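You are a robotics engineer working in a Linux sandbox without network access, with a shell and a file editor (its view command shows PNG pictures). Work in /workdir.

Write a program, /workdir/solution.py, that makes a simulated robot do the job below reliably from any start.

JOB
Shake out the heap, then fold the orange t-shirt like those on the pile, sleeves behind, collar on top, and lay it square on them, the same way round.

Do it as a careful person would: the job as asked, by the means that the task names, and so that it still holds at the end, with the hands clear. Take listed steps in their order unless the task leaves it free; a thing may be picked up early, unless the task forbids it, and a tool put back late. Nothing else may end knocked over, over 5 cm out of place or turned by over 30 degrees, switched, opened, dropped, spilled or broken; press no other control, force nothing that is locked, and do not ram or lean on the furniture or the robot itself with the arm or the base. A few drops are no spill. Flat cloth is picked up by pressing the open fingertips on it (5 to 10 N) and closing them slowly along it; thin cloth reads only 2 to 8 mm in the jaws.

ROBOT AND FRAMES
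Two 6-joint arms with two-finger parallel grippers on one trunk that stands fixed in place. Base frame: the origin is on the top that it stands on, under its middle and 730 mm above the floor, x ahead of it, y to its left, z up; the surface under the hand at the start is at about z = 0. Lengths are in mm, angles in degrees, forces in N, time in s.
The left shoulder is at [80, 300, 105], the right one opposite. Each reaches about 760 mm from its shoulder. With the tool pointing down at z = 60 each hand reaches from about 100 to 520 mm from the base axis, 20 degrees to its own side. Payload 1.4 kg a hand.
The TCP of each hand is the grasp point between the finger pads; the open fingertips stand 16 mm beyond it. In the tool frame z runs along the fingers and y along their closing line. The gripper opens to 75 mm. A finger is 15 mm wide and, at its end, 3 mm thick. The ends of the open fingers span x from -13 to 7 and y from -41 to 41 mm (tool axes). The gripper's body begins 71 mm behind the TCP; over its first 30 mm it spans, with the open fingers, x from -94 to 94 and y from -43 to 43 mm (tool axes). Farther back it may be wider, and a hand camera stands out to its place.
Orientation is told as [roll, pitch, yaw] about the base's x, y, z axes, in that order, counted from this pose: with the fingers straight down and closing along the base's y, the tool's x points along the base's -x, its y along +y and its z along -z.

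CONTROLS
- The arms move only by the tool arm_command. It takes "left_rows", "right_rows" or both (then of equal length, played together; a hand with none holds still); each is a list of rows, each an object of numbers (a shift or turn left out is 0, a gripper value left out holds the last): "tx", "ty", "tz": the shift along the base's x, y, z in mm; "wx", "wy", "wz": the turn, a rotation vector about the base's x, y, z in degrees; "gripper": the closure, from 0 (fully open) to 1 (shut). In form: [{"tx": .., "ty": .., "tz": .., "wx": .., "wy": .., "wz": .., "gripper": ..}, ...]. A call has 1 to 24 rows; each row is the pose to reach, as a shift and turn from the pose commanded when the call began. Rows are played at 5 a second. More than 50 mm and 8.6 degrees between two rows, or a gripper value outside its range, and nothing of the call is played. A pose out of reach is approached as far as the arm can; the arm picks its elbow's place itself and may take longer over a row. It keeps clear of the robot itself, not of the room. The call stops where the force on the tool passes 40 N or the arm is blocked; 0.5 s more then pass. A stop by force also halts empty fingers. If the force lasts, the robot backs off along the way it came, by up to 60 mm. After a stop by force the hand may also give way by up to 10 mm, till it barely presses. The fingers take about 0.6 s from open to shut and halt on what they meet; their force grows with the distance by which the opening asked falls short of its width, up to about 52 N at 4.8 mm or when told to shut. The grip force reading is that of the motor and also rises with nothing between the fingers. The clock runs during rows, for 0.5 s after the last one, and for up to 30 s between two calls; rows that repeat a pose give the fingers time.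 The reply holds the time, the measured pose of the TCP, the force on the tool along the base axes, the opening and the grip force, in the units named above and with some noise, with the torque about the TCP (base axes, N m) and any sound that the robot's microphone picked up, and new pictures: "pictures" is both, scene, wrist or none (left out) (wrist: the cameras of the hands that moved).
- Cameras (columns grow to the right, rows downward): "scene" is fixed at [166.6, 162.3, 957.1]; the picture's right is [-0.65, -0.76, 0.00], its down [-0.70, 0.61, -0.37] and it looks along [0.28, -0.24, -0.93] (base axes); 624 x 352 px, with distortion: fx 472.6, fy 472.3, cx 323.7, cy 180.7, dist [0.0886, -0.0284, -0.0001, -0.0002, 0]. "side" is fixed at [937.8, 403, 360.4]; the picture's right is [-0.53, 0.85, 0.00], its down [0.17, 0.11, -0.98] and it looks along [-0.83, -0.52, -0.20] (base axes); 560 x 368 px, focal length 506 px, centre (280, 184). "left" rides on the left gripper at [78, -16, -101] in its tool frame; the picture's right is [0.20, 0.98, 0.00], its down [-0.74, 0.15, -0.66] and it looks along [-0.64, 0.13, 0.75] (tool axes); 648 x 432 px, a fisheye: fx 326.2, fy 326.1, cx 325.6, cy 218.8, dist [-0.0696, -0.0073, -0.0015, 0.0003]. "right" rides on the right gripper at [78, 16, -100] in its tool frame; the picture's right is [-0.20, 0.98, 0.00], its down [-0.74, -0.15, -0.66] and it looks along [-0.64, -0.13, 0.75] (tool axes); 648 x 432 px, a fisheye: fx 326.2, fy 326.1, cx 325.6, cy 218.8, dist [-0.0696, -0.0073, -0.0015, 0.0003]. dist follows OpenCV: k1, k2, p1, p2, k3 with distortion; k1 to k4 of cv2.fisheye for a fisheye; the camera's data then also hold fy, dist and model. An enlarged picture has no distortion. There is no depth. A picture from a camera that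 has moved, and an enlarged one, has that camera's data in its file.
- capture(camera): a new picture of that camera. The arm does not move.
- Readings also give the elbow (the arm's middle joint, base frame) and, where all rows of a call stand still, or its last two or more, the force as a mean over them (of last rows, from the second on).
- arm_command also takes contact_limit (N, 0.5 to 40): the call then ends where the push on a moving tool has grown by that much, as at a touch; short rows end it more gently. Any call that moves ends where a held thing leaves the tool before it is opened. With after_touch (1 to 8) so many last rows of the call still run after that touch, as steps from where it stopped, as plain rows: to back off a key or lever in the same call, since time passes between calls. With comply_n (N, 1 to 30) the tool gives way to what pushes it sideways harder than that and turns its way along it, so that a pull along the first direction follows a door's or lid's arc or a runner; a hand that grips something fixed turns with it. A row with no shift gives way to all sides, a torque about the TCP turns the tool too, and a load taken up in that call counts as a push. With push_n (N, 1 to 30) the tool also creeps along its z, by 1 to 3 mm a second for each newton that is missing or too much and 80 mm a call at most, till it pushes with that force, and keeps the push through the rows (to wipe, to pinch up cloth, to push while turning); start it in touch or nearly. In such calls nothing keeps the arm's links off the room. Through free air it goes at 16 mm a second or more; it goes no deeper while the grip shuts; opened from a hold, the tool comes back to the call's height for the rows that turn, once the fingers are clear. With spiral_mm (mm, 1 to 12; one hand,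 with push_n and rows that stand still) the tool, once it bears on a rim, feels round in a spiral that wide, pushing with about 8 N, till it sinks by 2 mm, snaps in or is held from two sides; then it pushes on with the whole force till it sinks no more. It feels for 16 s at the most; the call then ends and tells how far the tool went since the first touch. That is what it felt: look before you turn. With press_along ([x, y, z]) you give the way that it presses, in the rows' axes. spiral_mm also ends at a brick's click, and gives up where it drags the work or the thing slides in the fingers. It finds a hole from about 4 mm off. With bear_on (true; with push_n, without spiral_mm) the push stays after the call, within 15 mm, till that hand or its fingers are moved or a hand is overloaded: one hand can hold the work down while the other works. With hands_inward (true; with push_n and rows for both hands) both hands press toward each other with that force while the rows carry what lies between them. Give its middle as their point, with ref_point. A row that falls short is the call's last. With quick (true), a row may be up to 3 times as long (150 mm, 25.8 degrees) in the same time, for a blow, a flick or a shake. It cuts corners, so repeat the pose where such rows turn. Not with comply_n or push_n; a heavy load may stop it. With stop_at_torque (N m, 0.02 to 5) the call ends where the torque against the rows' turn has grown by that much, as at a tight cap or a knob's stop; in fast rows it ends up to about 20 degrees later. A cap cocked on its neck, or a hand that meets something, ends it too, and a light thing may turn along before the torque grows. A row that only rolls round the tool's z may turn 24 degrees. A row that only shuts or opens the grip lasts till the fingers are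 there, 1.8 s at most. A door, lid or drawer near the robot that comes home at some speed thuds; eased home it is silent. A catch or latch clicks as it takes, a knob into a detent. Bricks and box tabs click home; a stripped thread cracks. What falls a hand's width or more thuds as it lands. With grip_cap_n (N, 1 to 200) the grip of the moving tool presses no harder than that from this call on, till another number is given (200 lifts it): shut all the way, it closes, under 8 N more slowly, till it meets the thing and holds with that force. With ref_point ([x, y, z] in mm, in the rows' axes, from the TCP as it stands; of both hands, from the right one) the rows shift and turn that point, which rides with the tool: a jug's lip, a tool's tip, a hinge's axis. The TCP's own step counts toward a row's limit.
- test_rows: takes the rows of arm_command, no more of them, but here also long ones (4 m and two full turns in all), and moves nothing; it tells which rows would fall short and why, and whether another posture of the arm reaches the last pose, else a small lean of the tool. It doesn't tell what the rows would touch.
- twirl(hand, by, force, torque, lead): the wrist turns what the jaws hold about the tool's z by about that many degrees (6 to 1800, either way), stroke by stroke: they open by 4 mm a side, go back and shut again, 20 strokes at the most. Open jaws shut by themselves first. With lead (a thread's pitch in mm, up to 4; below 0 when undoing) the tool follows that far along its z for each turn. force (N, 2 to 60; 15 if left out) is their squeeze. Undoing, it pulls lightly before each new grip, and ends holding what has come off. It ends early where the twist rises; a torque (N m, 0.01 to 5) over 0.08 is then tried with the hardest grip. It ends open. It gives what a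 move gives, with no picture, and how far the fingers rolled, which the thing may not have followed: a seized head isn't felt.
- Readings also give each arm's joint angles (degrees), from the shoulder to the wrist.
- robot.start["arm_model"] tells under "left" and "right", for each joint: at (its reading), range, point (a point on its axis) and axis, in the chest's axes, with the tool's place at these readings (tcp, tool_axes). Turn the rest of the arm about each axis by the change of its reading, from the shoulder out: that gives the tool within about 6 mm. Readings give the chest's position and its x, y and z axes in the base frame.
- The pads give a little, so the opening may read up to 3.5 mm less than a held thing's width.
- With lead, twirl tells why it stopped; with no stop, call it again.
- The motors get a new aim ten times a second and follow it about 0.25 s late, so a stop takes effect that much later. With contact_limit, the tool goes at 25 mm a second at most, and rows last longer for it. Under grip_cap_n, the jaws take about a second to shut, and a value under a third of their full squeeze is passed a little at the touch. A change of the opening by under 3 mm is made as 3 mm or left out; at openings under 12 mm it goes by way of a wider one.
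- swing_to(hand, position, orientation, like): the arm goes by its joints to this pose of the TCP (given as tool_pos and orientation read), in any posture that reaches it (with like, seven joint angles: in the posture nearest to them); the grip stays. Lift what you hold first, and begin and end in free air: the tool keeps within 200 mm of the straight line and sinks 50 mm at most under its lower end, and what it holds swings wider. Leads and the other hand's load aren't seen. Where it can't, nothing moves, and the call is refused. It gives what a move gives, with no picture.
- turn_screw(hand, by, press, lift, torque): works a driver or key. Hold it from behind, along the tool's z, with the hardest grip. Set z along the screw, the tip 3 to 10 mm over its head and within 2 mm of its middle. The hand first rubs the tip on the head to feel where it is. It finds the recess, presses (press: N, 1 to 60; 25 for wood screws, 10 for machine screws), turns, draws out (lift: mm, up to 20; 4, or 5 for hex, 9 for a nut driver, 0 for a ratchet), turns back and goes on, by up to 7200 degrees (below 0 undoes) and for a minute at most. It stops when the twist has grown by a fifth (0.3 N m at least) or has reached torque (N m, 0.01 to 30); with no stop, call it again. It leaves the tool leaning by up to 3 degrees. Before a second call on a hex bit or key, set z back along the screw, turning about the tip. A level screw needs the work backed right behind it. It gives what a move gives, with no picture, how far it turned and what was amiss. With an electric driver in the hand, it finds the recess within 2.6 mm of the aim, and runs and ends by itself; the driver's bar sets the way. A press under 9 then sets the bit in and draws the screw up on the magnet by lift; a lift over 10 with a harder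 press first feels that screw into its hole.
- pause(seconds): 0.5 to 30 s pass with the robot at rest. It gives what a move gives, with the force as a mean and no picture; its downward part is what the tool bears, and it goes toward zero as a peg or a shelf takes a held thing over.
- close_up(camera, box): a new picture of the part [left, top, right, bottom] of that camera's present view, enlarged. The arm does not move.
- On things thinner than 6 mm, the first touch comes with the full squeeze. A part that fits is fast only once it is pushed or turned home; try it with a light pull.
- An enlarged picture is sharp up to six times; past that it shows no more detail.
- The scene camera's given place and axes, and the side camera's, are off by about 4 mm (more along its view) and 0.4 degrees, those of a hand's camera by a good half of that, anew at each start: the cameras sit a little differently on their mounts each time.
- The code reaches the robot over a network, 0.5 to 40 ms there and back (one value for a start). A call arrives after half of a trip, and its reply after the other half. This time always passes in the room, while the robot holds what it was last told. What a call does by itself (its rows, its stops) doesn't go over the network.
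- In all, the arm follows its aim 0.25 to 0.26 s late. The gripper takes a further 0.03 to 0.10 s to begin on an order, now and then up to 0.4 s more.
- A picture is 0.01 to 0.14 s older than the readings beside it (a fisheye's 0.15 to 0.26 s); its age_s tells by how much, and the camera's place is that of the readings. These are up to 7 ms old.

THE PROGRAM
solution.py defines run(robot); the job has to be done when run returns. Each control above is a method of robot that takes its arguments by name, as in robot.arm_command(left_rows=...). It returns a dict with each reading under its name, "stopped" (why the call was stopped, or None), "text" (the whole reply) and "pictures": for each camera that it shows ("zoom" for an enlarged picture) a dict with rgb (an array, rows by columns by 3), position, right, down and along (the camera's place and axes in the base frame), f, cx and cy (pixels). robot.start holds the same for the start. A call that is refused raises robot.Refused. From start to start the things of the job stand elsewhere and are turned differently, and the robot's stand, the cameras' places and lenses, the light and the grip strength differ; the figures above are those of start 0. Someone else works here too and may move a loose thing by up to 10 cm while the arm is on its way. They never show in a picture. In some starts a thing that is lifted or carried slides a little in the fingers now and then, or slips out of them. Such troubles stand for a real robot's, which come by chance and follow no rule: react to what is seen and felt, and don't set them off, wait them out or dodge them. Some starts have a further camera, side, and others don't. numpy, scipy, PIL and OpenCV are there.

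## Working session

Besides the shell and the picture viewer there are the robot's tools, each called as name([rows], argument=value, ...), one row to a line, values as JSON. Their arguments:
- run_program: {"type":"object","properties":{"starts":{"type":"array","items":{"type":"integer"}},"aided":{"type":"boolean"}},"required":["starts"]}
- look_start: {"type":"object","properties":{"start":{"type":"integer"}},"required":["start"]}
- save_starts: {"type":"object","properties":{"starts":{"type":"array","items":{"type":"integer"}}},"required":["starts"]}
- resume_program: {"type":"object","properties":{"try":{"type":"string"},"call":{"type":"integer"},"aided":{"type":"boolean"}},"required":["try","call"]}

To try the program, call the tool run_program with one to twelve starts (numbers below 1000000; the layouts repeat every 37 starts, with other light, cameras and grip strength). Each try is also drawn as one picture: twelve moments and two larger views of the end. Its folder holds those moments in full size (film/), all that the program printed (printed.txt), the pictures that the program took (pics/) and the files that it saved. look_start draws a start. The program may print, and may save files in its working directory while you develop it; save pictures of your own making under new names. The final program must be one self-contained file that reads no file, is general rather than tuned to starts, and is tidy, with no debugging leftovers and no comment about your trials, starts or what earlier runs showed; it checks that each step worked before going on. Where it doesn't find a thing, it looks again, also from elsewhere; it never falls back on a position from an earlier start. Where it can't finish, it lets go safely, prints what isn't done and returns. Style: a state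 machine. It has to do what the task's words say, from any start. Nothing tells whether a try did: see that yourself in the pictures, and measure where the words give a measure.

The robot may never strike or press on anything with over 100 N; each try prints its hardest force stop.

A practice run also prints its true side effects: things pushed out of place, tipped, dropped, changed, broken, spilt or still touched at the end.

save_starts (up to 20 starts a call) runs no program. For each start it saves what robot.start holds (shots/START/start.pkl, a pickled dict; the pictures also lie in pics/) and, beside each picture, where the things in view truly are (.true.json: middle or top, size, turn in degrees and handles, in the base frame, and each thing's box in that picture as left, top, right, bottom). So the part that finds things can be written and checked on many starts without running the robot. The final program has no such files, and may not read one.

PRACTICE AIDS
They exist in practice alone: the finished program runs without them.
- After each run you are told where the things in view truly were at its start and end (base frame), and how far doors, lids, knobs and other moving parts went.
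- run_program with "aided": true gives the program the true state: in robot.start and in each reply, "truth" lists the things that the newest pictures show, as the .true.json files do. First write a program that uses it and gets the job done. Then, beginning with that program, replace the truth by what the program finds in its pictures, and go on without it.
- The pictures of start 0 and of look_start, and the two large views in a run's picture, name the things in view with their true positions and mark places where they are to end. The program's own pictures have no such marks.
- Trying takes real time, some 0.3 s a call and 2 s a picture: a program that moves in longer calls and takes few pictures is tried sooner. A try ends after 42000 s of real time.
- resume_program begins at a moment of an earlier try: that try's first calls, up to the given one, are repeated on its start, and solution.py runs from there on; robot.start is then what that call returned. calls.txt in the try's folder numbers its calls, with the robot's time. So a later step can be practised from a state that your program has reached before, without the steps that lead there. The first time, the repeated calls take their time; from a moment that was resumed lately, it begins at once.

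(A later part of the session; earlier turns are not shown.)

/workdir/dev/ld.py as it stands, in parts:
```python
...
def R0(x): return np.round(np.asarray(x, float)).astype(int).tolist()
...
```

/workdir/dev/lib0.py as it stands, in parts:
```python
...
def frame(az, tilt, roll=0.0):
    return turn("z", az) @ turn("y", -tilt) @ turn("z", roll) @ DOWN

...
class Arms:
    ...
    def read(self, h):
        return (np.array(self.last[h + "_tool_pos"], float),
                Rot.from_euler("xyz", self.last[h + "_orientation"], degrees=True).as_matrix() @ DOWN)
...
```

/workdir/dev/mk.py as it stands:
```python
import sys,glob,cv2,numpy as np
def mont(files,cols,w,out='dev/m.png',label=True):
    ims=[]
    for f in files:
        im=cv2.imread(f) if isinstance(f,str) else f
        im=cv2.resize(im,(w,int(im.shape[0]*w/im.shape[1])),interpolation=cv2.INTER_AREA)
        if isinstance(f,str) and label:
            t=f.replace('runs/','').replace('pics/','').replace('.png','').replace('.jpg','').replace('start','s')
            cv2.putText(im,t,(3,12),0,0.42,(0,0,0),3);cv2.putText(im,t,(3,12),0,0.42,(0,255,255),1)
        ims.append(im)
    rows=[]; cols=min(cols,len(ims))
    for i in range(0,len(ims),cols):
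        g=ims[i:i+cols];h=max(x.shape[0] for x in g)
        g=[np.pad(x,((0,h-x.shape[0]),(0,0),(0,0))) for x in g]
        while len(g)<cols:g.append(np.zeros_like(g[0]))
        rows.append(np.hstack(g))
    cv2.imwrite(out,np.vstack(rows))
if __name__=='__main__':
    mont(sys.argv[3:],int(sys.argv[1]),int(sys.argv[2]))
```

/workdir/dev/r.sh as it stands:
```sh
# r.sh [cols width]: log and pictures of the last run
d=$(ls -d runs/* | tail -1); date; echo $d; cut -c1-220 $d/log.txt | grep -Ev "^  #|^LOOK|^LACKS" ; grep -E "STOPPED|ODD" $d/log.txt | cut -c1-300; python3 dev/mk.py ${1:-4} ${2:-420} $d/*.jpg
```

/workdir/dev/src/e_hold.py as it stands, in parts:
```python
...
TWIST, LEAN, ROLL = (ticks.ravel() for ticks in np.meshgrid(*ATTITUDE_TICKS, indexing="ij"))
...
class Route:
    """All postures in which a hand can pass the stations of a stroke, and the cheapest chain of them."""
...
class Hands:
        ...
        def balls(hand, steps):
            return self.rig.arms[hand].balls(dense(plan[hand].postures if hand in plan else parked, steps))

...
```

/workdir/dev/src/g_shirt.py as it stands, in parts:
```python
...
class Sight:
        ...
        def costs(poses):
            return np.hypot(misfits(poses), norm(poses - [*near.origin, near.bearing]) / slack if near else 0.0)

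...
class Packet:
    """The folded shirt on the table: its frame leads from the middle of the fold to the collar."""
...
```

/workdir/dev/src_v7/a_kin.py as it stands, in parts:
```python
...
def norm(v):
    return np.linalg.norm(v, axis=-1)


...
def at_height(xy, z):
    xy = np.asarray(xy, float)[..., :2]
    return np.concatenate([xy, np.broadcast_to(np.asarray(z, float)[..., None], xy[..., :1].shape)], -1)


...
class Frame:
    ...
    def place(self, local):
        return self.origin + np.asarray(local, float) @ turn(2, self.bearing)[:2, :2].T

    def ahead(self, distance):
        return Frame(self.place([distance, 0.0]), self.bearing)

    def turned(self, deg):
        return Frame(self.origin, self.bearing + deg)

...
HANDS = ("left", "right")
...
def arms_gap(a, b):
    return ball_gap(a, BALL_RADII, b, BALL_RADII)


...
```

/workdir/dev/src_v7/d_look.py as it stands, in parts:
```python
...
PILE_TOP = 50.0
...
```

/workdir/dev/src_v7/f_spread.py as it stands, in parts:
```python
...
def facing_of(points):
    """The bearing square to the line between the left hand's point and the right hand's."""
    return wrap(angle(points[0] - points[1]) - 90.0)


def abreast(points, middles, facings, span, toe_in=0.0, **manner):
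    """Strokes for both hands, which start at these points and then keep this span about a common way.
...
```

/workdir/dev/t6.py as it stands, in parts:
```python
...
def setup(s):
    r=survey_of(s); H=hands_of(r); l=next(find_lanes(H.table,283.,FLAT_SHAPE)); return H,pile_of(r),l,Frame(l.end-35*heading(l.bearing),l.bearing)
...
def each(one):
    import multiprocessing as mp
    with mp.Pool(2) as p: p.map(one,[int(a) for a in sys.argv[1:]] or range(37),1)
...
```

```bash
cd /workdir && cat dev/src/c_rig.py dev/hook.py dev/trace.py dev/gl.py dev/ld.py
```

```text
# ---------------------------------------------------------------- motion

class Setback(Exception):
    """A step did not go as planned, so that the things have to be looked at anew."""


PARK = np.array([-60.0, -20.0, 75.0, 80.0, 90.0, 0.0])
DRAWN_IN = np.array([-60.0, -35.0, 83.0, 78.0, 90.0, 0.0])
JAWS, HELD_WIDTH = 75.0, 0.9
ROW_NAMES = ("tx", "ty", "tz", "wx", "wy", "wz", "gripper")
# Paces, as the longest step between two rows.
CREEP, GENTLE, CARRYING, STEADY, BRISK, FLICK = 14.0, 26.0, 33.0, 46.0, 90.0, 140.0


def between(keys, stations):
    """Values at fractional row numbers of a table."""
    keys = np.asarray(keys, float)
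    flat = keys.reshape(len(keys), -1)
    columns = [np.interp(stations, np.arange(len(keys)), column) for column in flat.T]
    return np.stack(columns, -1).reshape(np.shape(stations) + keys.shape[1:])


def dense(keys, count):
    """A table with `count` rows on each of its legs."""
    return between(keys, np.arange(count * (len(keys) - 1) + 1) / count)


class Rig:
    """Both arms. Moves are queued as rows of postures and jaw openings, and played by flush."""

    def __init__(self, robot):
        self.robot, self.reply = robot, robot.start
        self.cameras = {hand: Camera(robot.start, hand) for hand in HANDS}
        self.arms = {hand: Arm(hand, np.zeros(len(ERROR_SIZES))) for hand in HANDS}
        self.random = np.random.default_rng(0)
        self.opening = dict.fromkeys(HANDS, JAWS)
        self.queue, self.aim, self.commanded = [], {}, {}
        self.adrift = False     # whether a move has ended early, which leaves the commanded pose in doubt
        self.take_stock()

    def take_stock(self):
        self.queue = []
        self.aim = self.joints()
        self.commanded = {hand: read_pose(self.reply, hand) for hand in HANDS}

    def joints(self):
        return {hand: read_joints(self.reply, hand) for hand in HANDS}

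    def lag(self, hand):
        """How far the tool is held back from its aim."""
        return np.subtract(*self.arms[hand].pose([self.aim[hand], read_joints(self.reply, hand)])[0])

    def width(self, hand):
        return self.reply[hand + "_width"]

    def stay(self, rows=1, openings=None):
        self.opening = {**self.opening, **(openings or {})}
        self.queue += [(self.aim, self.opening)] * rows

    def lead(self, paths, pace, openings=None):
        """Queue rows that take each of these hands through its postures, all in step."""
        keys = {hand: np.vstack([self.aim[hand], path]) for hand, path in paths.items()}
        legs = max(map(len, keys.values())) - 1
        stations = np.linspace(0, legs, 24 * legs + 1)
        effort = np.full(24 * legs, 1e-6)
        for hand, postures in keys.items():
            q = between(postures, stations)
            p, axes = NOMINAL[hand].pose(q)
            turns = Rotation.from_matrix(axes[1:] @ axes[:-1].transpose(0, 2, 1)).magnitude()
            effort = np.maximum.reduce([effort, norm(np.diff(p, axis=0)), 6.0 * np.degrees(turns),
                                        4.5 * np.abs(np.diff(q, axis=0)).max(1)])
        spent = np.r_[0.0, np.cumsum(effort)]
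        for station in np.interp(np.linspace(0, spent[-1], int(np.ceil(spent[-1] / pace)) + 1)[1:], spent, stations):
            self.aim = {**self.aim, **{hand: between(postures, station) for hand, postures in keys.items()}}
            self.stay(1, openings)

    def rows(self, hand, steps):
        """These steps as a table of shifts, turns and closures from the pose commanded last."""
        origin, origin_axes = self.commanded[hand]
        p, axes = NOMINAL[hand].pose([aim[hand] for aim, _ in steps])
        turns = Rotation.from_matrix(axes @ origin_axes.T).as_rotvec(degrees=True)
        return np.c_[p - origin, turns, [1.0 - opening[hand] / JAWS for _, opening in steps]]

    def flush(self):
        while self.queue:
            tables = {hand: self.rows(hand, self.queue[:24]) for hand in HANDS}
            # A call stays short of a half turn, where the rotation vector jumps.
            count = min(np.cumprod(norm(table[:, 3:6]) < 160.0).sum() for table in tables.values())
            rows = {h + "_rows": [dict(zip(ROW_NAMES, row)) for row in tables[h][:count].tolist()] for h in HANDS}
            try:
                self.reply = self.robot.arm_command(**rows, quick=True)
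            except self.robot.Refused as refusal:
                self.queue, self.aim = [], self.joints()
                raise Setback(f"a move was refused: {refusal}") from refusal
            stop = self.reply["stopped"] or ""
            slip = re.search(r"row (\d+) \((left|right) hand\): the held thing left", stop)
            if slip and self.width(slip[2]) >= HELD_WIDTH:
                # Cloth that buckles between the jaws ends a call as if it had slipped out.
                self.commanded = {hand: read_pose(self.reply, hand) for hand in HANDS}
                self.queue = self.queue[max(int(slip[1]) - 1, 1):]
            elif stop or "out of reach" in self.reply["text"]:
                self.reply, self.adrift = self.robot.pause(seconds=0.5), True
                self.take_stock()
                raise Setback(f"a move ended early: {stop or 'out of reach'}")
            else:
                self.commanded = {hand: NOMINAL[hand].pose(self.queue[count - 1][0][hand]) for hand in HANDS}
                self.queue = self.queue[count:]

    def gaps(self, pairs):
        """For pairs of postures: each arm's height, gap to the robot and outreach, and the gap between the arms."""
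        balls = [self.arms[hand].balls(pairs[:, i]) for i, hand in enumerate(HANDS)]
        heights = [(b[:, FROM_ELBOW, 2] - BALL_RADII[FROM_ELBOW]).min(-1) for b in balls]
        return np.stack(heights + [own_gap(b) for b in balls] + [*outreach(pairs).T, arms_gap(*balls)], -1)

    def travel(self, goals, openings=None):
        """Queue a way through free air to these postures."""
        ends = np.array([[self.aim[hand] for hand in HANDS], [goals.get(hand, self.aim[hand]) for hand in HANDS]])
        needed = np.minimum([100.0, 100.0, 15.0, 15.0, 50.0, 50.0, 30.0], self.gaps(ends).min(0) - 3.0)
        # Detours lead through blends of the two ends and the drawn-in posture, with the first joint blended apart.
        blends = self.random.dirichlet([0.3] * 3, (1500, 2, 2, 2))[..., [0, 1, 1, 1, 1, 1], :]
        detours = (blends * np.stack([*ends, [DRAWN_IN] * 2], -1)).sum(-1)
        ways = [ends] + [np.array([ends[0], *detour[:1 + i % 2], ends[1]]) for i, detour in enumerate(detours)]
        for way in sorted(ways, key=lambda w: np.abs(np.diff(w, axis=0)).max((1, 2)).sum() + 10 * len(w)):
            if (self.gaps(between(way, np.linspace(0, len(way) - 1, 20 * len(way)))) > needed).all():
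                for pair in way[1:]:
                    self.lead(dict(zip(HANDS, pair)), BRISK, openings)
                return
        raise Setback("the arms find no free way")

    def park(self):
        """Park both arms. A swing to the very pose that they are in makes the commanded pose certain again."""
        self.travel(dict.fromkeys(HANDS, PARK))
        self.flush()
        for hand in HANDS * self.adrift:
            p, axes = NOMINAL[hand].pose(PARK)
            orientation = Rotation.from_matrix(axes @ FINGERS_DOWN).as_euler("xyz", degrees=True)
            try:
                self.reply = self.robot.swing_to(hand=hand, position=p.tolist(), orientation=orientation.tolist())
            except self.robot.Refused as refusal:
                raise Setback(f"a swing was refused: {refusal}") from refusal
            self.commanded[hand] = p, axes
        self.adrift = False

    def photograph(self, hand, q):
        """A view from this posture, with the other arm parked."""
        self.travel({hand: q, OTHER[hand]: PARK}, dict.fromkeys(HANDS, 0.0))
        self.stay(2)
        self.flush()
        return View(hand, self.robot.capture(camera=hand)["pictures"][hand]["rgb"], self.joints())



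# ======== DEV HOOKS
import builtins, pickle, time, traceback, os
LOG = open('log.txt', 'w')
np.set_printoptions(precision=1, suppress=True, linewidth=220, legacy='1.25')
def log(*a): builtins.print(*a, file=LOG, flush=True)
def R0(x): return np.round(np.asarray(x, float)).astype(int).tolist()
class Spy:
    def __init__(s, robot):
        s.r = robot; s.start = robot.start; s.Refused = robot.Refused; s.n = 0; s.t = robot.start['time_s']; s.t0 = time.time(); s.truth = {}; s.note(robot.start)
    def note(s, r):
        for t in r.get('truth', []) or []: s.truth[t['name']] = t
    def __getattr__(s, name):
        def call(**kw):
            if time.time() - s.t0 > CAP + 400: raise Halt('hard cap')
            r = getattr(s.r, name)(**kw); s.n += 1; s.note(r)
            if name == 'arm_command':
                odd = [l for l in r['text'].split('\n') if not l.startswith(('left_', 'right_', 'chest', 'time_s')) and 'joints allow' not in l and 'stops so far' not in l]
                log('  #%d t=%.1f (+%.1f, %d rows, real %.0f)' % (s.n, r['time_s'], r['time_s'] - s.t, len(kw.get('left_rows') or kw.get('right_rows')), time.time() - s.t0),
                    *['%s %s F%s w%.1f' % (h[0], R0(r[h + '_tool_pos']), R0(r[h + '_contact_force']), r[h + '_width']) for h in HANDS], ('STOPPED %s' % r['stopped']) if r['stopped'] else '', ('ODD %s' % odd) if odd else '')
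            s.t = r.get('time_s', s.t)
            return r
        return call
def pack(views): return [(v.hand, cv2.imencode('.jpg', v.rgb[..., ::-1], [1, 97, cv2.IMWRITE_JPEG_SAMPLING_FACTOR, cv2.IMWRITE_JPEG_SAMPLING_FACTOR_444])[1], v.joints) for v in views]
def top(im): return np.ascontiguousarray(np.swapaxes(im, 0, 1)[::-1, ::-1, ::-1]).clip(0, 255).astype('u1')
def errors_of(rig): return {h: a.errors for h, a in rig.arms.items()}
NLOOK = [0]
def save_sight(robot, eyes, sight, tag='', marks=(), lines=()):
    n = NLOOK[0]; NLOOK[0] += 1; t = robot.truth.get('orange t-shirt')
    log('LOOK', n, tag, 'call', robot.n, 'area %.0f' % sight.area, t and {k: R0(t[k]) if k != 'lies_open' else t[k] for k in ('own_corners', 'neck', 'top_z', 'lies_open') if k in t})
    pickle.dump(dict(views=pack(sight.mosaic.views), outline=sight.outline, truth=dict(robot.truth), errors=errors_of(eyes.rig), colour=eyes.table_colour, tag=tag, call=robot.n), open('look%02d.pkl' % n, 'wb'))
    im = (np.exp(sight.mosaic.tint) * [140, 168, 146] * sight.mosaic.seen[..., None]).clip(0, 255).astype('u1')
    for l in lines: cv2.polylines(im, [(sight.grid.cells(l) * 8).astype('i4')], False, (255, 255, 255), 1, 16, 3)
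    for i, m in enumerate(marks): cv2.circle(im, tuple(sight.grid.cells(m).astype(int).tolist()), 4, ((0, 0, 255), (0, 255, 0), (0, 0, 0))[min(i, 2)], -1)
    c = sight.grid.cells((sight.outline.min(0) + sight.outline.max(0)) / 2); im = top(cv2.getRectSubPix(im, (300, 300), tuple(np.round(c) + .5)))
    cv2.putText(im, tag, (3, 294), 0, 0.42, (0, 0, 0), 1, 16); cv2.imwrite('v%02d.jpg' % n, im, [1, 93])
def resumed(robot):
    import zlib, base64
    S = pickle.loads(zlib.decompress(base64.b85decode(STATE)))
    robot.start = dict(robot.start, pictures=S['pictures']); robot.truth = {**S['truth'], **robot.truth}
    rig = Rig(robot); rig.cameras = {h: Camera(dict(S['pose'], pictures=S['pictures']), h) for h in HANDS}; rig.arms = {h: Arm(h, np.array(e)) for h, e in S['errors'].items()}; eyes = Eyes(rig); eyes.table_colour = {h: np.array(c) for h, c in S['colour'].items()}
    rig.opening = {h: 0.0 if rig.width(h) < 15 else rig.width(h) for h in HANDS}
    table = Table(); table.__dict__.update({k: np.frombuffer(v, 'i2').reshape(table.grid.shape).astype(bool if k == 'bare' else float) for k, v in S['table'].items()})
    return rig, eyes, table, Hands(rig, table)
NSNAP = [0]
def snap(robot, cams=('scene', 'side')):
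    for c in cams:
        try: cv2.imwrite('p%02d_%s.jpg' % (NSNAP[0], c), robot.capture(camera=c)['pictures'][c]['rgb'][..., ::-1])
        except Exception: pass
    NSNAP[0] += 1
def att(r, i):
    k = np.nanargmin(np.abs(r.choices[i] - r.postures[i]).sum(1)); return (int(wrap(TWIST[k] - 90, 180)), int(LEAN[k]), int(ROLL[k]))
def brief(plan): return plan and [(h[0], att(r, 2), att(r, -4), round(float(r.cost), 1)) for h, r in plan.items()]
class Halt(Exception): pass
CAP = 600; SPY = [None]
def flush_look(): pass
def run(robot):
    SPY[0] = robot = Spy(robot)
    try: main(robot)
    except Halt as e: log('HALT', e)
    except Exception: log(traceback.format_exc())
    flush_look()
# ======== tracing of the real job
TAG = ['']; PEND = []
def flush_look(marks=(), lines=(), tag=''):
    if PEND:
        eyes, s, call, extra = PEND.pop(); n, SPY[0].n = SPY[0].n, call
        save_sight(SPY[0], eyes, s, '%d #%d %s %s' % (NLOOK[0], call, TAG[0], tag), marks, list(lines) + extra); SPY[0].n = n
def wrapped(owner, name):
    def deco(f):
        old = owner[name] if isinstance(owner, dict) else getattr(owner, name)
        def new(*a, **k): return f(old, *a, **k)
        owner.__setitem__(name, new) if isinstance(owner, dict) else setattr(owner, name, new)
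    return deco
@wrapped(globals(), 'look_at_shirt')
def _(old, eyes, around, z=3.0, colour=is_orange):
    flush_look(); s = old(eyes, around, z, colour)
    if colour is is_orange: PEND.append((eyes, s, SPY[0].n, []))
    return s
@wrapped(globals(), 'find_pile')
def _(old, *a):
    f = old(*a); p = SPY[0].truth.get('folded blue t-shirt')
    log('PILE', R0(f.origin), round(f.bearing, 1), p and ('truth at', R0(f.local(p['centre'])), round(wrap(p['yaw'] - 90 - f.bearing), 1))); return f
@wrapped(globals(), 'trace_body')
def _(old, *a):
    b = old(*a); log('BODY', R0(b.frame.origin), round(b.frame.bearing), 'len %.0f k %.1f' % (b.length, b.collar_misfit), R0(b.edges(1)[::2]), R0(b.edges(-1)[::2]))
    if PEND: PEND[0][3].extend(b.frame.place([[0, k], [b.length, k]]) for k in (HALF_STRIP, -HALF_STRIP))
    return b
@wrapped(Hands, 'pinch')
def _(old, self, plan, *a):
    flush_look([o.stroke.way[0] for o in plan.values()]); log('PINCH', brief(plan)); return old(self, plan, *a)
@wrapped(Table, 'chart')
def _(old, self, eyes, views):
    m = old(self, eyes, views); robot = SPY[0]
    pickle.dump(dict(start=dict(robot.start), views=pack(views), truth=dict(robot.truth), errors=errors_of(eyes.rig), colour=eyes.table_colour, table={k: v for k, v in self.__dict__.items() if isinstance(v, np.ndarray)}), open('survey.pkl', 'wb'))
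    return m
@wrapped(Mosaic, '__init__')
def _(old, self, eyes, views, *a): self.views = list(views); old(self, eyes, views, *a)
@wrapped(globals(), 'trace_packet')
def _(old, *a):
    p = old(*a); log('PACKET', R0(p.frame.origin), round(p.frame.bearing, 1), R0([p.length, p.width]), 'fill %.2f' % (p.sight.area / p.length / p.width)); return p
@wrapped(globals(), 'inspect_pile')
def _(old, eyes, pile):
    flush_look(); k = old(eyes, pile); PEND.append((eyes, k.sight, SPY[0].n, [pile.place((CORNERS * FOLDED_HALF)[[0, 1, 2, 3, 0]])])); T = SPY[0].truth.get('orange t-shirt')
    log('OVERHANG far,left,near,right', R0(k.overhang), 'b', R0(k.bulges), 'skew %.0f fill %.2f collar %.0f %.1f flaw %.2f' % (k.skew, k.fill, k.collar_aside, k.collar_misfit, k.flaw()), k.is_folded(), T and T['top_z']); log('LACKS', R0(k.lacks()), T and (R0(np.c_[pile.local(np.array(T['own_corners'])), np.array(T['own_corners'])[:, 2]]), R0(pile.local(T['neck'])))); return k
@wrapped(Hands, 'plan_onward')
def _(old, self, ways, across=0.0, **m):
    r = old(self, ways, across, **m)
    if 'wipe' in m: log('LAYDOWN span %.0f' % norm(ways['left'][0] - ways['right'][0]), R0((ways['left'][-1] + ways['right'][-1]) / 2), 'run %.0f' % norm((ways['left'][0] - ways['left'][-1])[:2]), 'pull %.0f' % ((self.rig.lag('left') - self.rig.lag('right'))[:2] @ heading(across + 90.)), bool(r))
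    return r
def traced(name):
    @wrapped(Job, name)
    def _(old, self, *a):
        if not a:
            if time.time() - SPY[0].t0 > CAP: raise Halt('time')
        TAG[0] = name; t0 = time.process_time()
        try: r = old(self, *a)
        except Setback as e: log('SETBACK', name, e); raise
        if not a and r.name.lower() != name: log('STATE', name, '->', r.name, 'call', SPY[0].n, 't %.0f real %.0f cpu %.1f' % (SPY[0].t, time.time() - SPY[0].t0, time.process_time() - t0))
        return r
for _n in 'survey shake_out fold_sides fold_in_half stack square_up turn_face_down spread_by_hem spread_by_tips fetch'.split(): traced(_n)
def main(robot): Job(robot).run()
def job_of(robot, pile, body=None, around=None):
    rig, eyes, table, hands = resumed(robot); j = Job.__new__(Job); r0 = robot.start
    j.__init__(robot); j.rig, j.eyes, j.table, j.hands = rig, eyes, table, hands
    j.pile = Frame(np.array(pile[:2], float), pile[2])
    if body:
        f = Frame(np.array(body[:2], float), body[2]); j.around = f.place([[0, 100], [0, -100], [420, 100], [420, -100]]); j.body = trace_body(j.look(5.), f); j.tucks = 1
    return j
def end_at(s, f, v, way):
    L = f.local(s.outline); sel = abs(L[:, 1] - v) < 4; return s.outline[sel][(way * L[sel, 0]).argmax()]
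def carry_snap(robot, hands, plan, cuts, pace):
    hands.pinch(plan)
    for a, b in zip([3] + cuts, cuts + [-3]):
        hands.advance(plan, slice(a, b), pace); hands.check_hold(plan); snap(robot, ('side',))
    log('WIDTHS', [hands.rig.width(h) for h in plan]); hands.let_go(plan)
def final(robot, j):
    inspect_pile(j.eyes, j.pile); snap(robot)
import glob,pickle,sys,time,json
sys.path.insert(0,'/workdir/dev')
exec(compile(''.join(open(f).read() for f in sorted(glob.glob('/workdir/dev/src/*.py'))),'src','exec'))
from fake import Fake
from mk import mont
np.set_printoptions(precision=1,suppress=True,linewidth=200)
def R0(x): return np.round(np.asarray(x, float)).astype(int).tolist()
def unpack(vs): return [View(h,cv2.imdecode(b,1)[...,::-1].copy(),j) for h,b,j in vs]
def rig_of(start):
    f=Fake(globals()); f.start=start; return Rig(f)
def top(im): return np.ascontiguousarray(np.swapaxes(im,0,1)[::-1,::-1,::-1]).clip(0,255).astype('u1')
def rect(t): return np.array(t['centre'][:2])+np.array([[1,1],[1,-1],[-1,-1],[-1,1]])*t['size'][:2]/2@turn(2,t['yaw'])[:2,:2].T
def truth0(s):
    T={}
    for f in glob.glob(f'/workdir/shots/{s%37}/pics/*.true.json'):
        for t in json.load(open(f))['things']: T[t['name']]=t
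    return T
def show(tint): return top(np.exp(tint)*[140,168,146])
_S={}
def load(run,n,z=3.0):
    """the Sight of a saved look, and the saved data"""
    import os
    D=pickle.load(open(f'/workdir/runs/{run}/look{n:02d}.pkl','rb'))
    if run not in _S:
        f=f'/workdir/runs/{run}/survey.pkl'
        S=pickle.load(open(f if os.path.exists(f) else glob.glob('/workdir/runs/*_start'+run.split('start')[1].split('_')[0]+'/survey.pkl')[-1],'rb')); _S[run]=rig_of(S['start'])
    rig=_S[run]; rig.arms={h:Arm(h,e) for h,e in D['errors'].items()}
    eyes=Eyes.__new__(Eyes); eyes.rig=rig; eyes.table_colour=D['colour']; D['eyes']=eyes
    m=Mosaic(eyes,unpack(D['views']),Grid(D['outline'],150.,2.),z); return Sight(m,m.mask(is_orange)),D
def hands_of(run):
    S=pickle.load(open(f'/workdir/runs/{run}/survey.pkl','rb'))
    rig=rig_of(S['start']); rig.arms={h:Arm(h,e) for h,e in S['errors'].items()}; tb=Table(); eyes=Eyes.__new__(Eyes); eyes.rig=rig; eyes.table_colour=S['colour']; tb.chart(eyes,unpack(S['views'])); return Hands(rig,tb)
def att(r, i):
    k = np.nanargmin(np.abs(r.choices[i] - r.postures[i]).sum(1)); return (int(wrap(TWIST[k] - 90, 180)), int(LEAN[k]), int(ROLL[k]))
def brief(plan): return plan and [(h[0], att(r, 2), att(r, -4), round(float(r.cost), 1)) for h, r in plan.items()]
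def fake_sight(poly):
    class M: pass
    m=M(); m.grid=Grid(poly,150.,2.); m.seen=np.ones(m.grid.shape,bool); return Sight(m,m.grid.fill(poly))
def fake_body(f,half=150.):
    H=np.array([[0,150],[245,150],[225,195],[320,235],[375,150],[415,55],[402,0]],float); H[:,1]=np.minimum(H[:,1],half) if half<150 else H[:,1]
    return Body(fake_sight(f.place(np.vstack([H,H[::-1]*[1,-1]]))),f,402.,1.)
def fake_packet(f):
    g=Frame(f.place([208,0]),f.bearing); return Packet(fake_sight(g.place([[0,92],[0,-92],[204,-90],[204,90]])),g,204.,184.)
```

```bash
cd /workdir && sh dev/r.sh 4 400
```

```text
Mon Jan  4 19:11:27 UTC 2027
runs/055_start13
PACKET [348, -213] 212.3 [238, 201] fill 0.90
PINCH [('l', (15, 10, 0), (15, -30, -15), 17.4), ('r', (0, -10, 0), (0, -10, 30), 9.3)]
WIDTHS [7.4, 7.0]
OVERHANG far,left,near,right [3, 14, -25, 13] b [3, 7, 14, 3] skew 5 fill 0.81 collar -26 3.9 flaw 1.08 True 93.0
NOTE sides [108, 101, 87, 79, 57] [88, 97, 104, 106, 100]
```

View /workdir/dev/m.png

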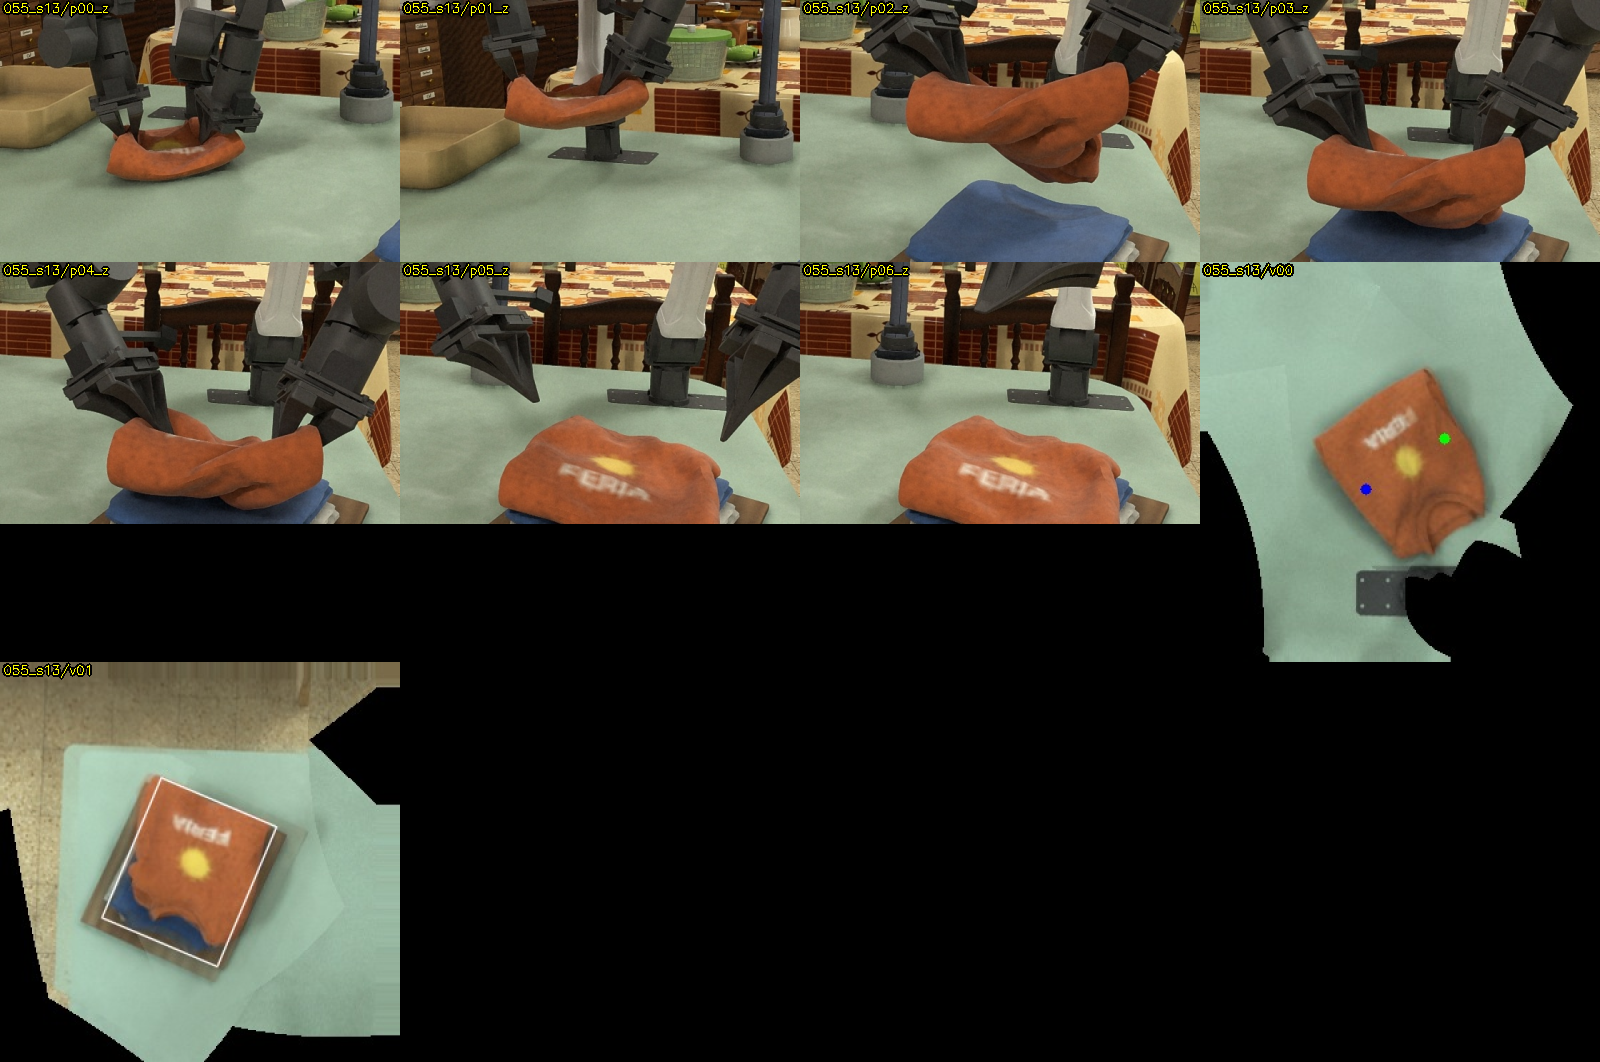

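```bash
cd /workdir && cat dev/src/a_kin.py | sed -n 1,209p
```

```text
"""Shake out a heaped t-shirt, fold it like those on the pile and lay it on them."""
import copy
import itertools
import re
from contextlib import suppress
from dataclasses import dataclass, replace
from enum import Enum

import cv2
import numpy as np
from scipy import ndimage
from scipy.spatial.transform import Rotation

# Lengths are in mm and angles in degrees throughout.

# ---------------------------------------------------------------- geometry

UP = np.array([0.0, 0.0, 1.0])


def norm(v):
    return np.linalg.norm(v, axis=-1)


def unit(v):
    return v / (norm(v)[..., None] + 1e-9)


def heading(deg):
    return np.stack([np.cos(np.radians(deg)), np.sin(np.radians(deg))], -1)


def angle(v):
    return np.degrees(np.arctan2(v[..., 1], v[..., 0]))


def wrap(deg, period=360.0):
    return (deg + period / 2) % period - period / 2


def left_of(v):
    return np.stack([-v[..., 1], v[..., 0]], -1)


def at_height(xy, z):
    xy = np.asarray(xy, float)[..., :2]
    return np.concatenate([xy, np.broadcast_to(np.asarray(z, float)[..., None], xy[..., :1].shape)], -1)


def turn(axis, deg):
    """Rotation matrices about the x (0), y (1) or z (2) axis."""
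    a = np.radians(deg)
    i, j = (axis + 1) % 3, (axis + 2) % 3
    m = np.zeros(np.shape(a) + (3, 3))
    m[..., axis, axis] = 1.0
    m[..., i, i] = m[..., j, j] = np.cos(a)
    m[..., j, i], m[..., i, j] = np.sin(a), -np.sin(a)
    return m


@dataclass
class Frame:
    """A place and a bearing on the table. Its own coordinates count along the bearing and to the left of it."""
    origin: np.ndarray
    bearing: float

    def place(self, local):
        return self.origin + np.asarray(local, float) @ turn(2, self.bearing)[:2, :2].T

    def ahead(self, distance):
        return Frame(self.place([distance, 0.0]), self.bearing)

    def turned(self, deg):
        return Frame(self.origin, self.bearing + deg)

    def local(self, xy):
        return (np.asarray(xy)[..., :2] - self.origin) @ turn(2, self.bearing)[:2, :2]


# ---------------------------------------------------------------- arm model

HANDS = ("left", "right")
OTHER = {"left": "right", "right": "left"}
FINGERS_DOWN = np.diag([-1.0, 1.0, -1.0])
UPPER_ARM, FOREARM, WRIST, ELBOW_SET = 264.0, 252.3, 74.0, 13.77
TOOL = np.array([44.0, 0.0, 166.3])
JOINT_LOW = np.array([-144.0, -60.0, 30.0, -84.0, 12.0, -114.0])
JOINT_HIGH = np.array([168.0, 108.0, 148.0, 85.0, 168.0, 114.0])
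STIFFNESS = np.array([80.0, 80.0, 80.0, 35.0, 18.0, 18.0]) * 1000.0  # N mm for each radian
MID_RANGE = np.array([0.0, 25.0, 75.0, 80.0, 90.0, 0.0])
# The arm as balls (x, y, z, radius) on its foot, upper arm, forearm, wrist and gripper.
LINK_BALLS = [np.array(balls, float) for balls in (
    [[0, 74, -66, 36], [0, -74, -66, 36], [0, 0, -32, 52]],
    [[-12, 0, 0, 55], [-4, 0, 42, 46], [0, 0, 100, 38], [0, 0, 155, 40], [0, 0, 210, 40], [0, 0, 264, 48]],
    [[-58, 0, 0, 46], [-46, -37, 29, 54], [-55, 0, 60, 46], [-35, 0, 125, 40], [-15, 0, 195, 46], [0, 0, 252, 49]],
    [[-5, 0, 74, 40], [-74, 0, 76, 34], [-78, 0, 45, 27]],
    [[-44, 0, -125, 36], [-44, 0, -75, 32], [-85, 41, -55, 14], [-85, -41, -55, 14], [0, 44, -53, 12],
     [0, -44, -53, 12], [42, -12, -119, 14], [87, -20, -107, 18], [-4, 24, 4, 14], [-4, -24, 4, 14]])]
BALL_RADII = np.vstack(LINK_BALLS)[:, 3]
UP_TO_ELBOW, FROM_ELBOW, LONG_LINKS, FROM_WRIST = slice(8), slice(8, None), slice(2, 15), slice(15, None)
WRIST_AND_PALM = slice(14, -2)
MAST_BALLS = at_height(np.full((14, 2), [-12.0, 0.0]), np.arange(20.0, 580.0, 40.0))
MAST_RADII = np.where(MAST_BALLS[:, 2] < 130, 52.0, 32.0)


def link_pitches(q):
    return np.radians(np.cumsum(q[..., 1:4], -1) - [0.0, ELBOW_SET, 0.0])


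class Arm:
    """Kinematics of one arm. Joint values are always motor readings; poses are where the tool really is."""

    def __init__(self, hand, errors=None):
        self.side = 1.0 if hand == "left" else -1.0
        self.foot = self.base = np.array([60.0, 300.0 * self.side, 105.0])
        self.offsets, self.sags = np.zeros(6), False
        if errors is not None:
            # The joints' offsets turn the tool everywhere, but hardly shift it in the middle of its range.
            self.errors, middle = errors, self.pose(MID_RANGE)[0]
            self.offsets, shift, self.camera_shift, self.camera_turn = np.split(errors, [6, 9, 12])
            self.base, self.sags = self.foot + shift + middle - self.pose(MID_RANGE)[0], True

    def deviation(self, q):
        """What the joints stand off their readings: fixed offsets and the sag under the links' weight."""
        d = np.zeros(q.shape) + self.offsets
        if self.sags:
            d[..., 1:4] += np.sin(link_pitches(q)) @ [[0.65, 0.0, 0.0], [0.39, 0.35, 0.0], [0.12, 0.11, 0.3]]
        return d

    def chain(self, q):
        """The place and the axes of the upper arm, the forearm, the wrist and the tool."""
        q = np.asarray(q, float)
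        j1, j2, j3, j4, j5, j6 = np.moveaxis(q + self.deviation(q), -1, 0)
        yaw = turn(2, -self.side * j1)
        upper, fore, hand = (yaw @ turn(1, a) for a in (j2, j2 + j3 - ELBOW_SET, j2 + j3 + j4))
        shoulder = self.base + 20.0 * yaw[..., 0]
        elbow = shoulder + UPPER_ARM * upper[..., 2]
        wrist = elbow + FOREARM * fore[..., 2]
        axes = hand @ turn(0, -self.side * (j5 - 90.0)) @ turn(2, -self.side * j6)
        return (shoulder, upper), (elbow, fore), (wrist, hand), (wrist + WRIST * hand[..., 2] + axes @ TOOL, axes)

    def pose(self, q):
        return self.chain(q)[-1]

    def balls(self, q):
        links = (self.foot + np.zeros(np.shape(q)[:-1] + (3,)), np.eye(3)), *self.chain(q)
        return np.concatenate([place[..., None, :] + balls[:, :3] * [1.0, self.side, 1.0] @ np.swapaxes(axes, -1, -2)
                               for (place, axes), balls in zip(links, LINK_BALLS)], -2)

    def joints(self, p, axes):
        """Readings that put the tool at this pose; NaN where it is out of reach."""
        d = p - axes @ TOOL - self.base
        out = at_height(heading(angle(d)), 0.0)
        x, z = axes[..., 0], axes[..., 2]
        pitch = np.arctan2((z * out).sum(-1), z[..., 2]) % (2 * np.pi)
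        r = norm(d[..., :2]) - 20.0 - WRIST * np.sin(pitch)
        h = d[..., 2] - WRIST * np.cos(pitch)
        bend = np.arccos(np.clip((r * r + h * h - UPPER_ARM ** 2 - FOREARM ** 2) / (2 * UPPER_ARM * FOREARM), -1, 1))
        j2 = np.arctan2(r, h) - np.arctan2(FOREARM * np.sin(bend), UPPER_ARM + FOREARM * np.cos(bend))
        j3 = bend + np.radians(ELBOW_SET)
        j5 = np.pi / 2 + self.side * np.arcsin(np.clip(np.cross(out, z)[..., 2], -1, 1))
        unrolled = out * np.cos(pitch)[..., None] - UP * np.sin(pitch)[..., None]
        j6 = -self.side * np.arctan2((np.cross(unrolled, x) * z).sum(-1), (unrolled * x).sum(-1))
        real = np.degrees(np.stack([-self.side * np.radians(angle(d)), j2, j3, pitch - j2 - j3, j5, j6], -1))
        q = real - self.deviation(real - self.offsets)
        return np.where(((q > JOINT_LOW) & (q < JOINT_HIGH)).all(-1, keepdims=True), q, np.nan)

    def pressing(self, q, newtons):
        """The aim with which the soft joints, held up at q, press the tool down with this force."""
        levers = (self.pose(q + np.degrees(1e-3) * np.eye(6))[0] - self.pose(q)[0])[:, 2] / 1e-3
        return q - np.degrees(newtons * levers / STIFFNESS)

    def bearing(self, p):
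        return angle(np.asarray(p)[..., :2] - self.base[:2])


def outreach(q):
    """How far the wrist lies out from the first joint's axis. Close to that axis the arm can't be steered."""
    return 20.0 + np.sin(link_pitches(q)) @ [UPPER_ARM, FOREARM, WRIST]


def own_gap(balls):
    """Least distance of a hand from its own foot and upper arm, and of the arm from the robot's mast."""
    own = ball_gap(balls[..., FROM_WRIST, :], BALL_RADII[FROM_WRIST], balls[..., UP_TO_ELBOW, :], BALL_RADII[UP_TO_ELBOW])
    mast = norm(balls[..., :2] - [-6.0, 0.0]) - BALL_RADII - np.where(balls[..., 2] < 100, 52.0, 30.0)
    return np.minimum(own, mast.min(-1))


def ball_gap(a, a_radii, b, b_radii):
    squares = (a * a).sum(-1)[..., None] + (b * b).sum(-1)[..., None, :] - 2.0 * a @ np.swapaxes(b, -1, -2)
    return (np.sqrt(np.abs(squares)) - (a_radii[:, None] + b_radii)).min((-1, -2))


def arms_gap(a, b):
    return ball_gap(a, BALL_RADII, b, BALL_RADII)


NOMINAL = {hand: Arm(hand) for hand in HANDS}


def read_pose(reply, hand):
    axes = Rotation.from_euler("xyz", reply[hand + "_orientation"], degrees=True).as_matrix() @ FINGERS_DOWN
    return np.array(reply[hand + "_tool_pos"], float), axes


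def read_joints(reply, hand):
    return np.delete(np.array(reply[hand + "_joint angles"], float), 2)
```

```bash
cd /workdir && cat > dev/t36.py <<'E'
exec(open('/workdir/dev/t6.py').read().split("if __name__")[0])
def tray(packet,pile,hang=140.,inset=26.,slant=6.,back=50.):
    sides = [packet.frame.ahead(hang).turned(deg) for deg in (-90.0, 90.0)]
    points = at_height([side.place([95 - inset, 0.0]) for side in sides], 3.0)
    a, b = points.mean(0), pile.place([112 - hang, 0.]); c=pile.place([112 - hang-back, 0.])
    way = np.vstack([np.linspace(a, at_height(a, 150.), 3), np.linspace(at_height(a, 170.), at_height(c, 170.), 5)[1:-1], np.linspace(at_height(c, 160.), at_height(b, PILE_TOP + 12), 3)])
    facings = np.interp(np.arange(len(way)), [2, 6], [facing_of(points), pile.bearing])
    return abreast(points, way, facings, norm(points[0] - points[1]), toe_in=90.0, slant=slant, leeway=15.)
def one(s):
    H,pile,l,f=setup(s); g=f.ahead(180).turned(180); P=Packet(None,g,225,190)
    st=tray(P,pile); R={h:Route(H,h,st[h]) for h in HANDS}
    opts={}
    for h,r in R.items():
        o=[]
        for tw in (-90,90):
            for le in range(-50,51,10):
                k=np.flatnonzero((TWIST==tw)&(LEAN==le)&(abs(ROLL)<50)); ok=np.isfinite(r.costs[2:-3,k])
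                if ok.any(1).all(): o.append((tw,le,[r.arm.balls(r.choices[2+i,k[ok[i]]]) for i in range(len(ok))],[ROLL[k[ok[i]]] for i in range(len(ok))]))
        opts[h]=o
    res=[]
    for a in opts['left']:
        for b_ in opts['right']:
            worst=0
            for A,B,ra,rb in zip(a[2],b_[2],a[3],b_[3]):
                G=arms_gap(A[:,None],B[None]); worst=max(worst,np.where(G>14,np.maximum(abs(ra)[:,None],abs(rb)[None]),999).min())
            if worst<999: res.append((worst+abs(a[1])/2+abs(b_[1])/2,int(worst),a[:2],b_[:2]))
    print(s,R0(g.origin),int(l.bearing),R0(pile.origin),int(pile.bearing),[len(o) for o in opts.values()],len(res),[r[1:] for r in sorted(res)[:2]],flush=True)
each(one)
E
time python3 dev/t36.py | sort -n
```

```text
0 [372, -261] 24 [431, 169] 19 [0, 4] 0 []
1 [358, -245] 18 [438, 166] 9 [0, 2] 0 []
2 [352, -220] 12 [410, 173] 21 [3, 0] 0 []
3 [386, -248] 30 [471, 174] -23 [0, 4] 0 []
4 [338, 205] -18 [-118, 259] 93 [0, 0] 0 []
5 [372, -221] 24 [483, 217] 11 [1, 3] 3 [(30, (90, 0), (-90, -20)), (30, (90, 0), (-90, -30))]
6 [376, -208] 30 [125, -533] 173 [0, 0] 0 []
7 [332, -230] 12 [372, 154] 1 [1, 0] 0 []
8 [348, -245] 18 [421, 155] 9 [2, 0] 0 []
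9 [308, -65] -18 [343, 277] 1 [4, 5] 9 [(30, (90, -30), (-90, 0)), (30, (90, -20), (-90, 10))]
10 [397, -305] 36 [520, 101] 4 [0, 3] 0 []
11 [332, -230] 12 [400, 144] 0 [2, 0] 0 []
12 [352, -200] 12 [388, 208] 29 [5, 0] 0 []
13 [376, -208] 30 [473, 203] -22 [0, 3] 0 []
14 [358, -245] 18 [412, 163] 21 [0, 2] 0 []
15 [332, -190] 12 [393, 203] 3 [1, 0] 0 []
16 [332, -200] 12 [345, 210] -8 [1, 0] 0 []
17 [362, -171] 24 [200, -555] -179 [0, 0] 0 []
18 [322, -170] 12 [334, 204] 10 [3, 0] 0 []
19 [376, -188] 30 [460, 240] -2 [2, 3] 0 []
20 [342, -220] 12 [402, 173] 7 [2, 0] 0 []
21 [386, -238] 30 [442, 193] 8 [0, 4] 0 []
22 [348, -275] 18 [405, 89] -29 [0, 2] 0 []
23 [342, -230] 12 [387, 140] 10 [3, 0] 0 []
24 [362, -211] 24 [461, 231] 13 [2, 3] 3 [(15, (90, 0), (-90, -30)), (30, (90, 0), (-90, -20))]
25 [337, 155] -36 [-148, 180] 148 [0, 0] 0 []
26 [338, -215] 18 [388, 196] 7 [0, 0] 0 []
27 [352, -191] 24 [391, 245] -13 [2, 0] 0 []
28 [338, -205] 18 [370, 227] -11 [2, 0] 0 []
29 [352, -161] 24 [454, 267] -5 [2, 0] 0 []
30 [338, 133] -42 [-169, 159] 139 [0, 0] 0 []
31 [362, -181] 24 [430, 248] 2 [1, 0] 0 []
32 [308, 65] 18 [-63, 477] 58 [0, 0] 0 []
33 [396, -258] 30 [515, 145] -11 [0, 4] 0 []
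34 [356, -218] 30 [476, 175] -12 [0, 2] 0 []
35 [332, -220] 12 [326, 158] 25 [3, 0] 0 []
36 [386, -228] 30 [456, 201] 3 [0, 4] 0 []
real	1m4.423s
user	2m3.165s
sys	0m2.616s
```

```bash
cd /workdir && cat > dev/t37.py <<'E'
exec(open('/workdir/dev/t36.py').read().split("def one")[0])
def one(s):
    H,pile,l,f=setup(s); g=f.ahead(180).turned(180); P=Packet(None,g,225,190)
    st=tray(P,pile); R={h:Route(H,h,st[h]) for h in HANDS}
    out=[]
    for h,r in R.items():
        tw=90 if h=='left' else -90
        for i in range(2,len(r.costs)-3):
            row=[]
            for ro in (-45,-30,-15,0,15,30,45):
                k=np.flatnonzero((TWIST==tw)&(ROLL==ro)&(abs(LEAN)<60)); ok=np.isfinite(r.costs[i,k]); re=r.reached[i,k]
                row.append(''.join('#' if o else 'o' if e else '.' for o,e in zip(ok,re)))
            out.append(f'{s} {h[0]} {str(R0(r.stroke.way[i-2])):18} '+' '.join(row))
    print('\n'.join(out))
each(one)
E
python3 dev/t37.py 13 11
```

```text
11 l [181, -191, 3]     ooooooooooo ooooooooooo ooooooooooo .ooo#####o. ........... ........... ...........
11 l [181, -191, 76]    oo########o oo######### oo######### ........... ........... ........... ...........
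11 l [181, -191, 150]   oo######### oo######### oo######### ........... ........... ........... ...........
11 l [216, -90, 170]    ########### ########### #########.. .##........ ........... ........... ...........
11 l [252, 12, 170]     ##########. ##########. ########... ######..... ........... ........... ...........
11 l [287, 113, 170]    .#######... ########... #######.... ######..... ####....... ........... ...........
11 l [323, 214, 160]    ######..... ######..... ######..... ######..... #####...... ####....... ###........
11 l [348, 214, 111]    .######.... .######.... #######.... #######.... ######..... ######..... #####......
11 l [373, 213, 62]     ..####o.... .#######... .#######... .######.... #######.... #######.... #o####.....
11 r [209, -326, 3]     .....oooooo .....oooooo .....oooooo ....oooo#oo ...oooooooo .ooooooooo. ooooooooo..
11 r [209, -326, 76]    ..ooooooo.. ..ooooooo.. ..oooooo#.. .oooooo##.. ooooo###... .oo###..... ...........
11 r [209, -326, 150]   ........... .oooo...... .ooo#...... oo###...... ........... ........... ...........
11 r [237, -226, 170]   ........... ###........ #####...... #####...... .####...... oo###...... ooo........
11 r [265, -126, 170]   ........... ##......... ####....... ######..... ######..... #######.... .######....
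11 r [293, -25, 170]    ........... ........... ###........ #####...... #######.... ########... ########...
11 r [321, 76, 160]     ........... ........... #.......... ####....... ######..... ########... #########..
11 r [346, 76, 111]     ........... ........... ##......... #####...... #######.... ########... #########..
11 r [371, 75, 62]      ........... ........... ###........ #####...... #######.... ########... #######oo..
13 l [220, -218, 3]     ooooooooooo ooooooooooo .oooooooooo .....####oo ........... ........... ...........
13 l [220, -218, 76]    oo########o oo######### ..oo####### ........... ........... ........... ...........
13 l [220, -218, 150]   oo######### oo######### .....###### ........... ........... ........... ...........
13 l [271, -84, 170]    ########### ########### ########... ........... ........... ........... ...........
13 l [323, 47, 170]     ########... #######.... ######..... #####...... ###........ ........... ...........
13 l [376, 173, 170]    #####...... #####...... #####...... #####...... ####....... ####....... ###........
13 l [428, 297, 160]    #.......... ###........ ####....... ####....... #####...... #####...... ######.....
13 l [451, 287, 111]    ##......... ###........ ####....... #####...... ######..... ######..... ######.....
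13 l [474, 277, 62]     oo#........ ####....... #####...... #####...... ######..... ######..... oo#####....
13 r [289, -337, 3]     .....oooooo ....ooooooo ...oooooooo ..#######o. ooooooooo.. oooooooo... ooooo......
13 r [289, -337, 76]    ...oo#####. ..o#######. .########.. ########... #######.... ####....... ...........
13 r [289, -337, 150]   .o######... #######.... #######.... #####...... ###........ ........... ...........
13 r [311, -216, 170]   ####....... #####...... #####...... #####...... #####...... #####...... ####.......
13 r [332, -91, 170]    ........... ##......... ####....... #####...... ######..... #######.... #######....
13 r [353, 37, 170]     ........... ........... ........... ####....... ######..... ########... ##########.
13 r [374, 169, 160]    ........... ........... ........... ........... #.......... #########.. ###########
13 r [397, 160, 111]    ........... ........... ........... ........... ####....... #########.. ##########o
13 r [421, 150, 62]     ........... ........... ........... ........... #####...... ########o.. #######oooo
```

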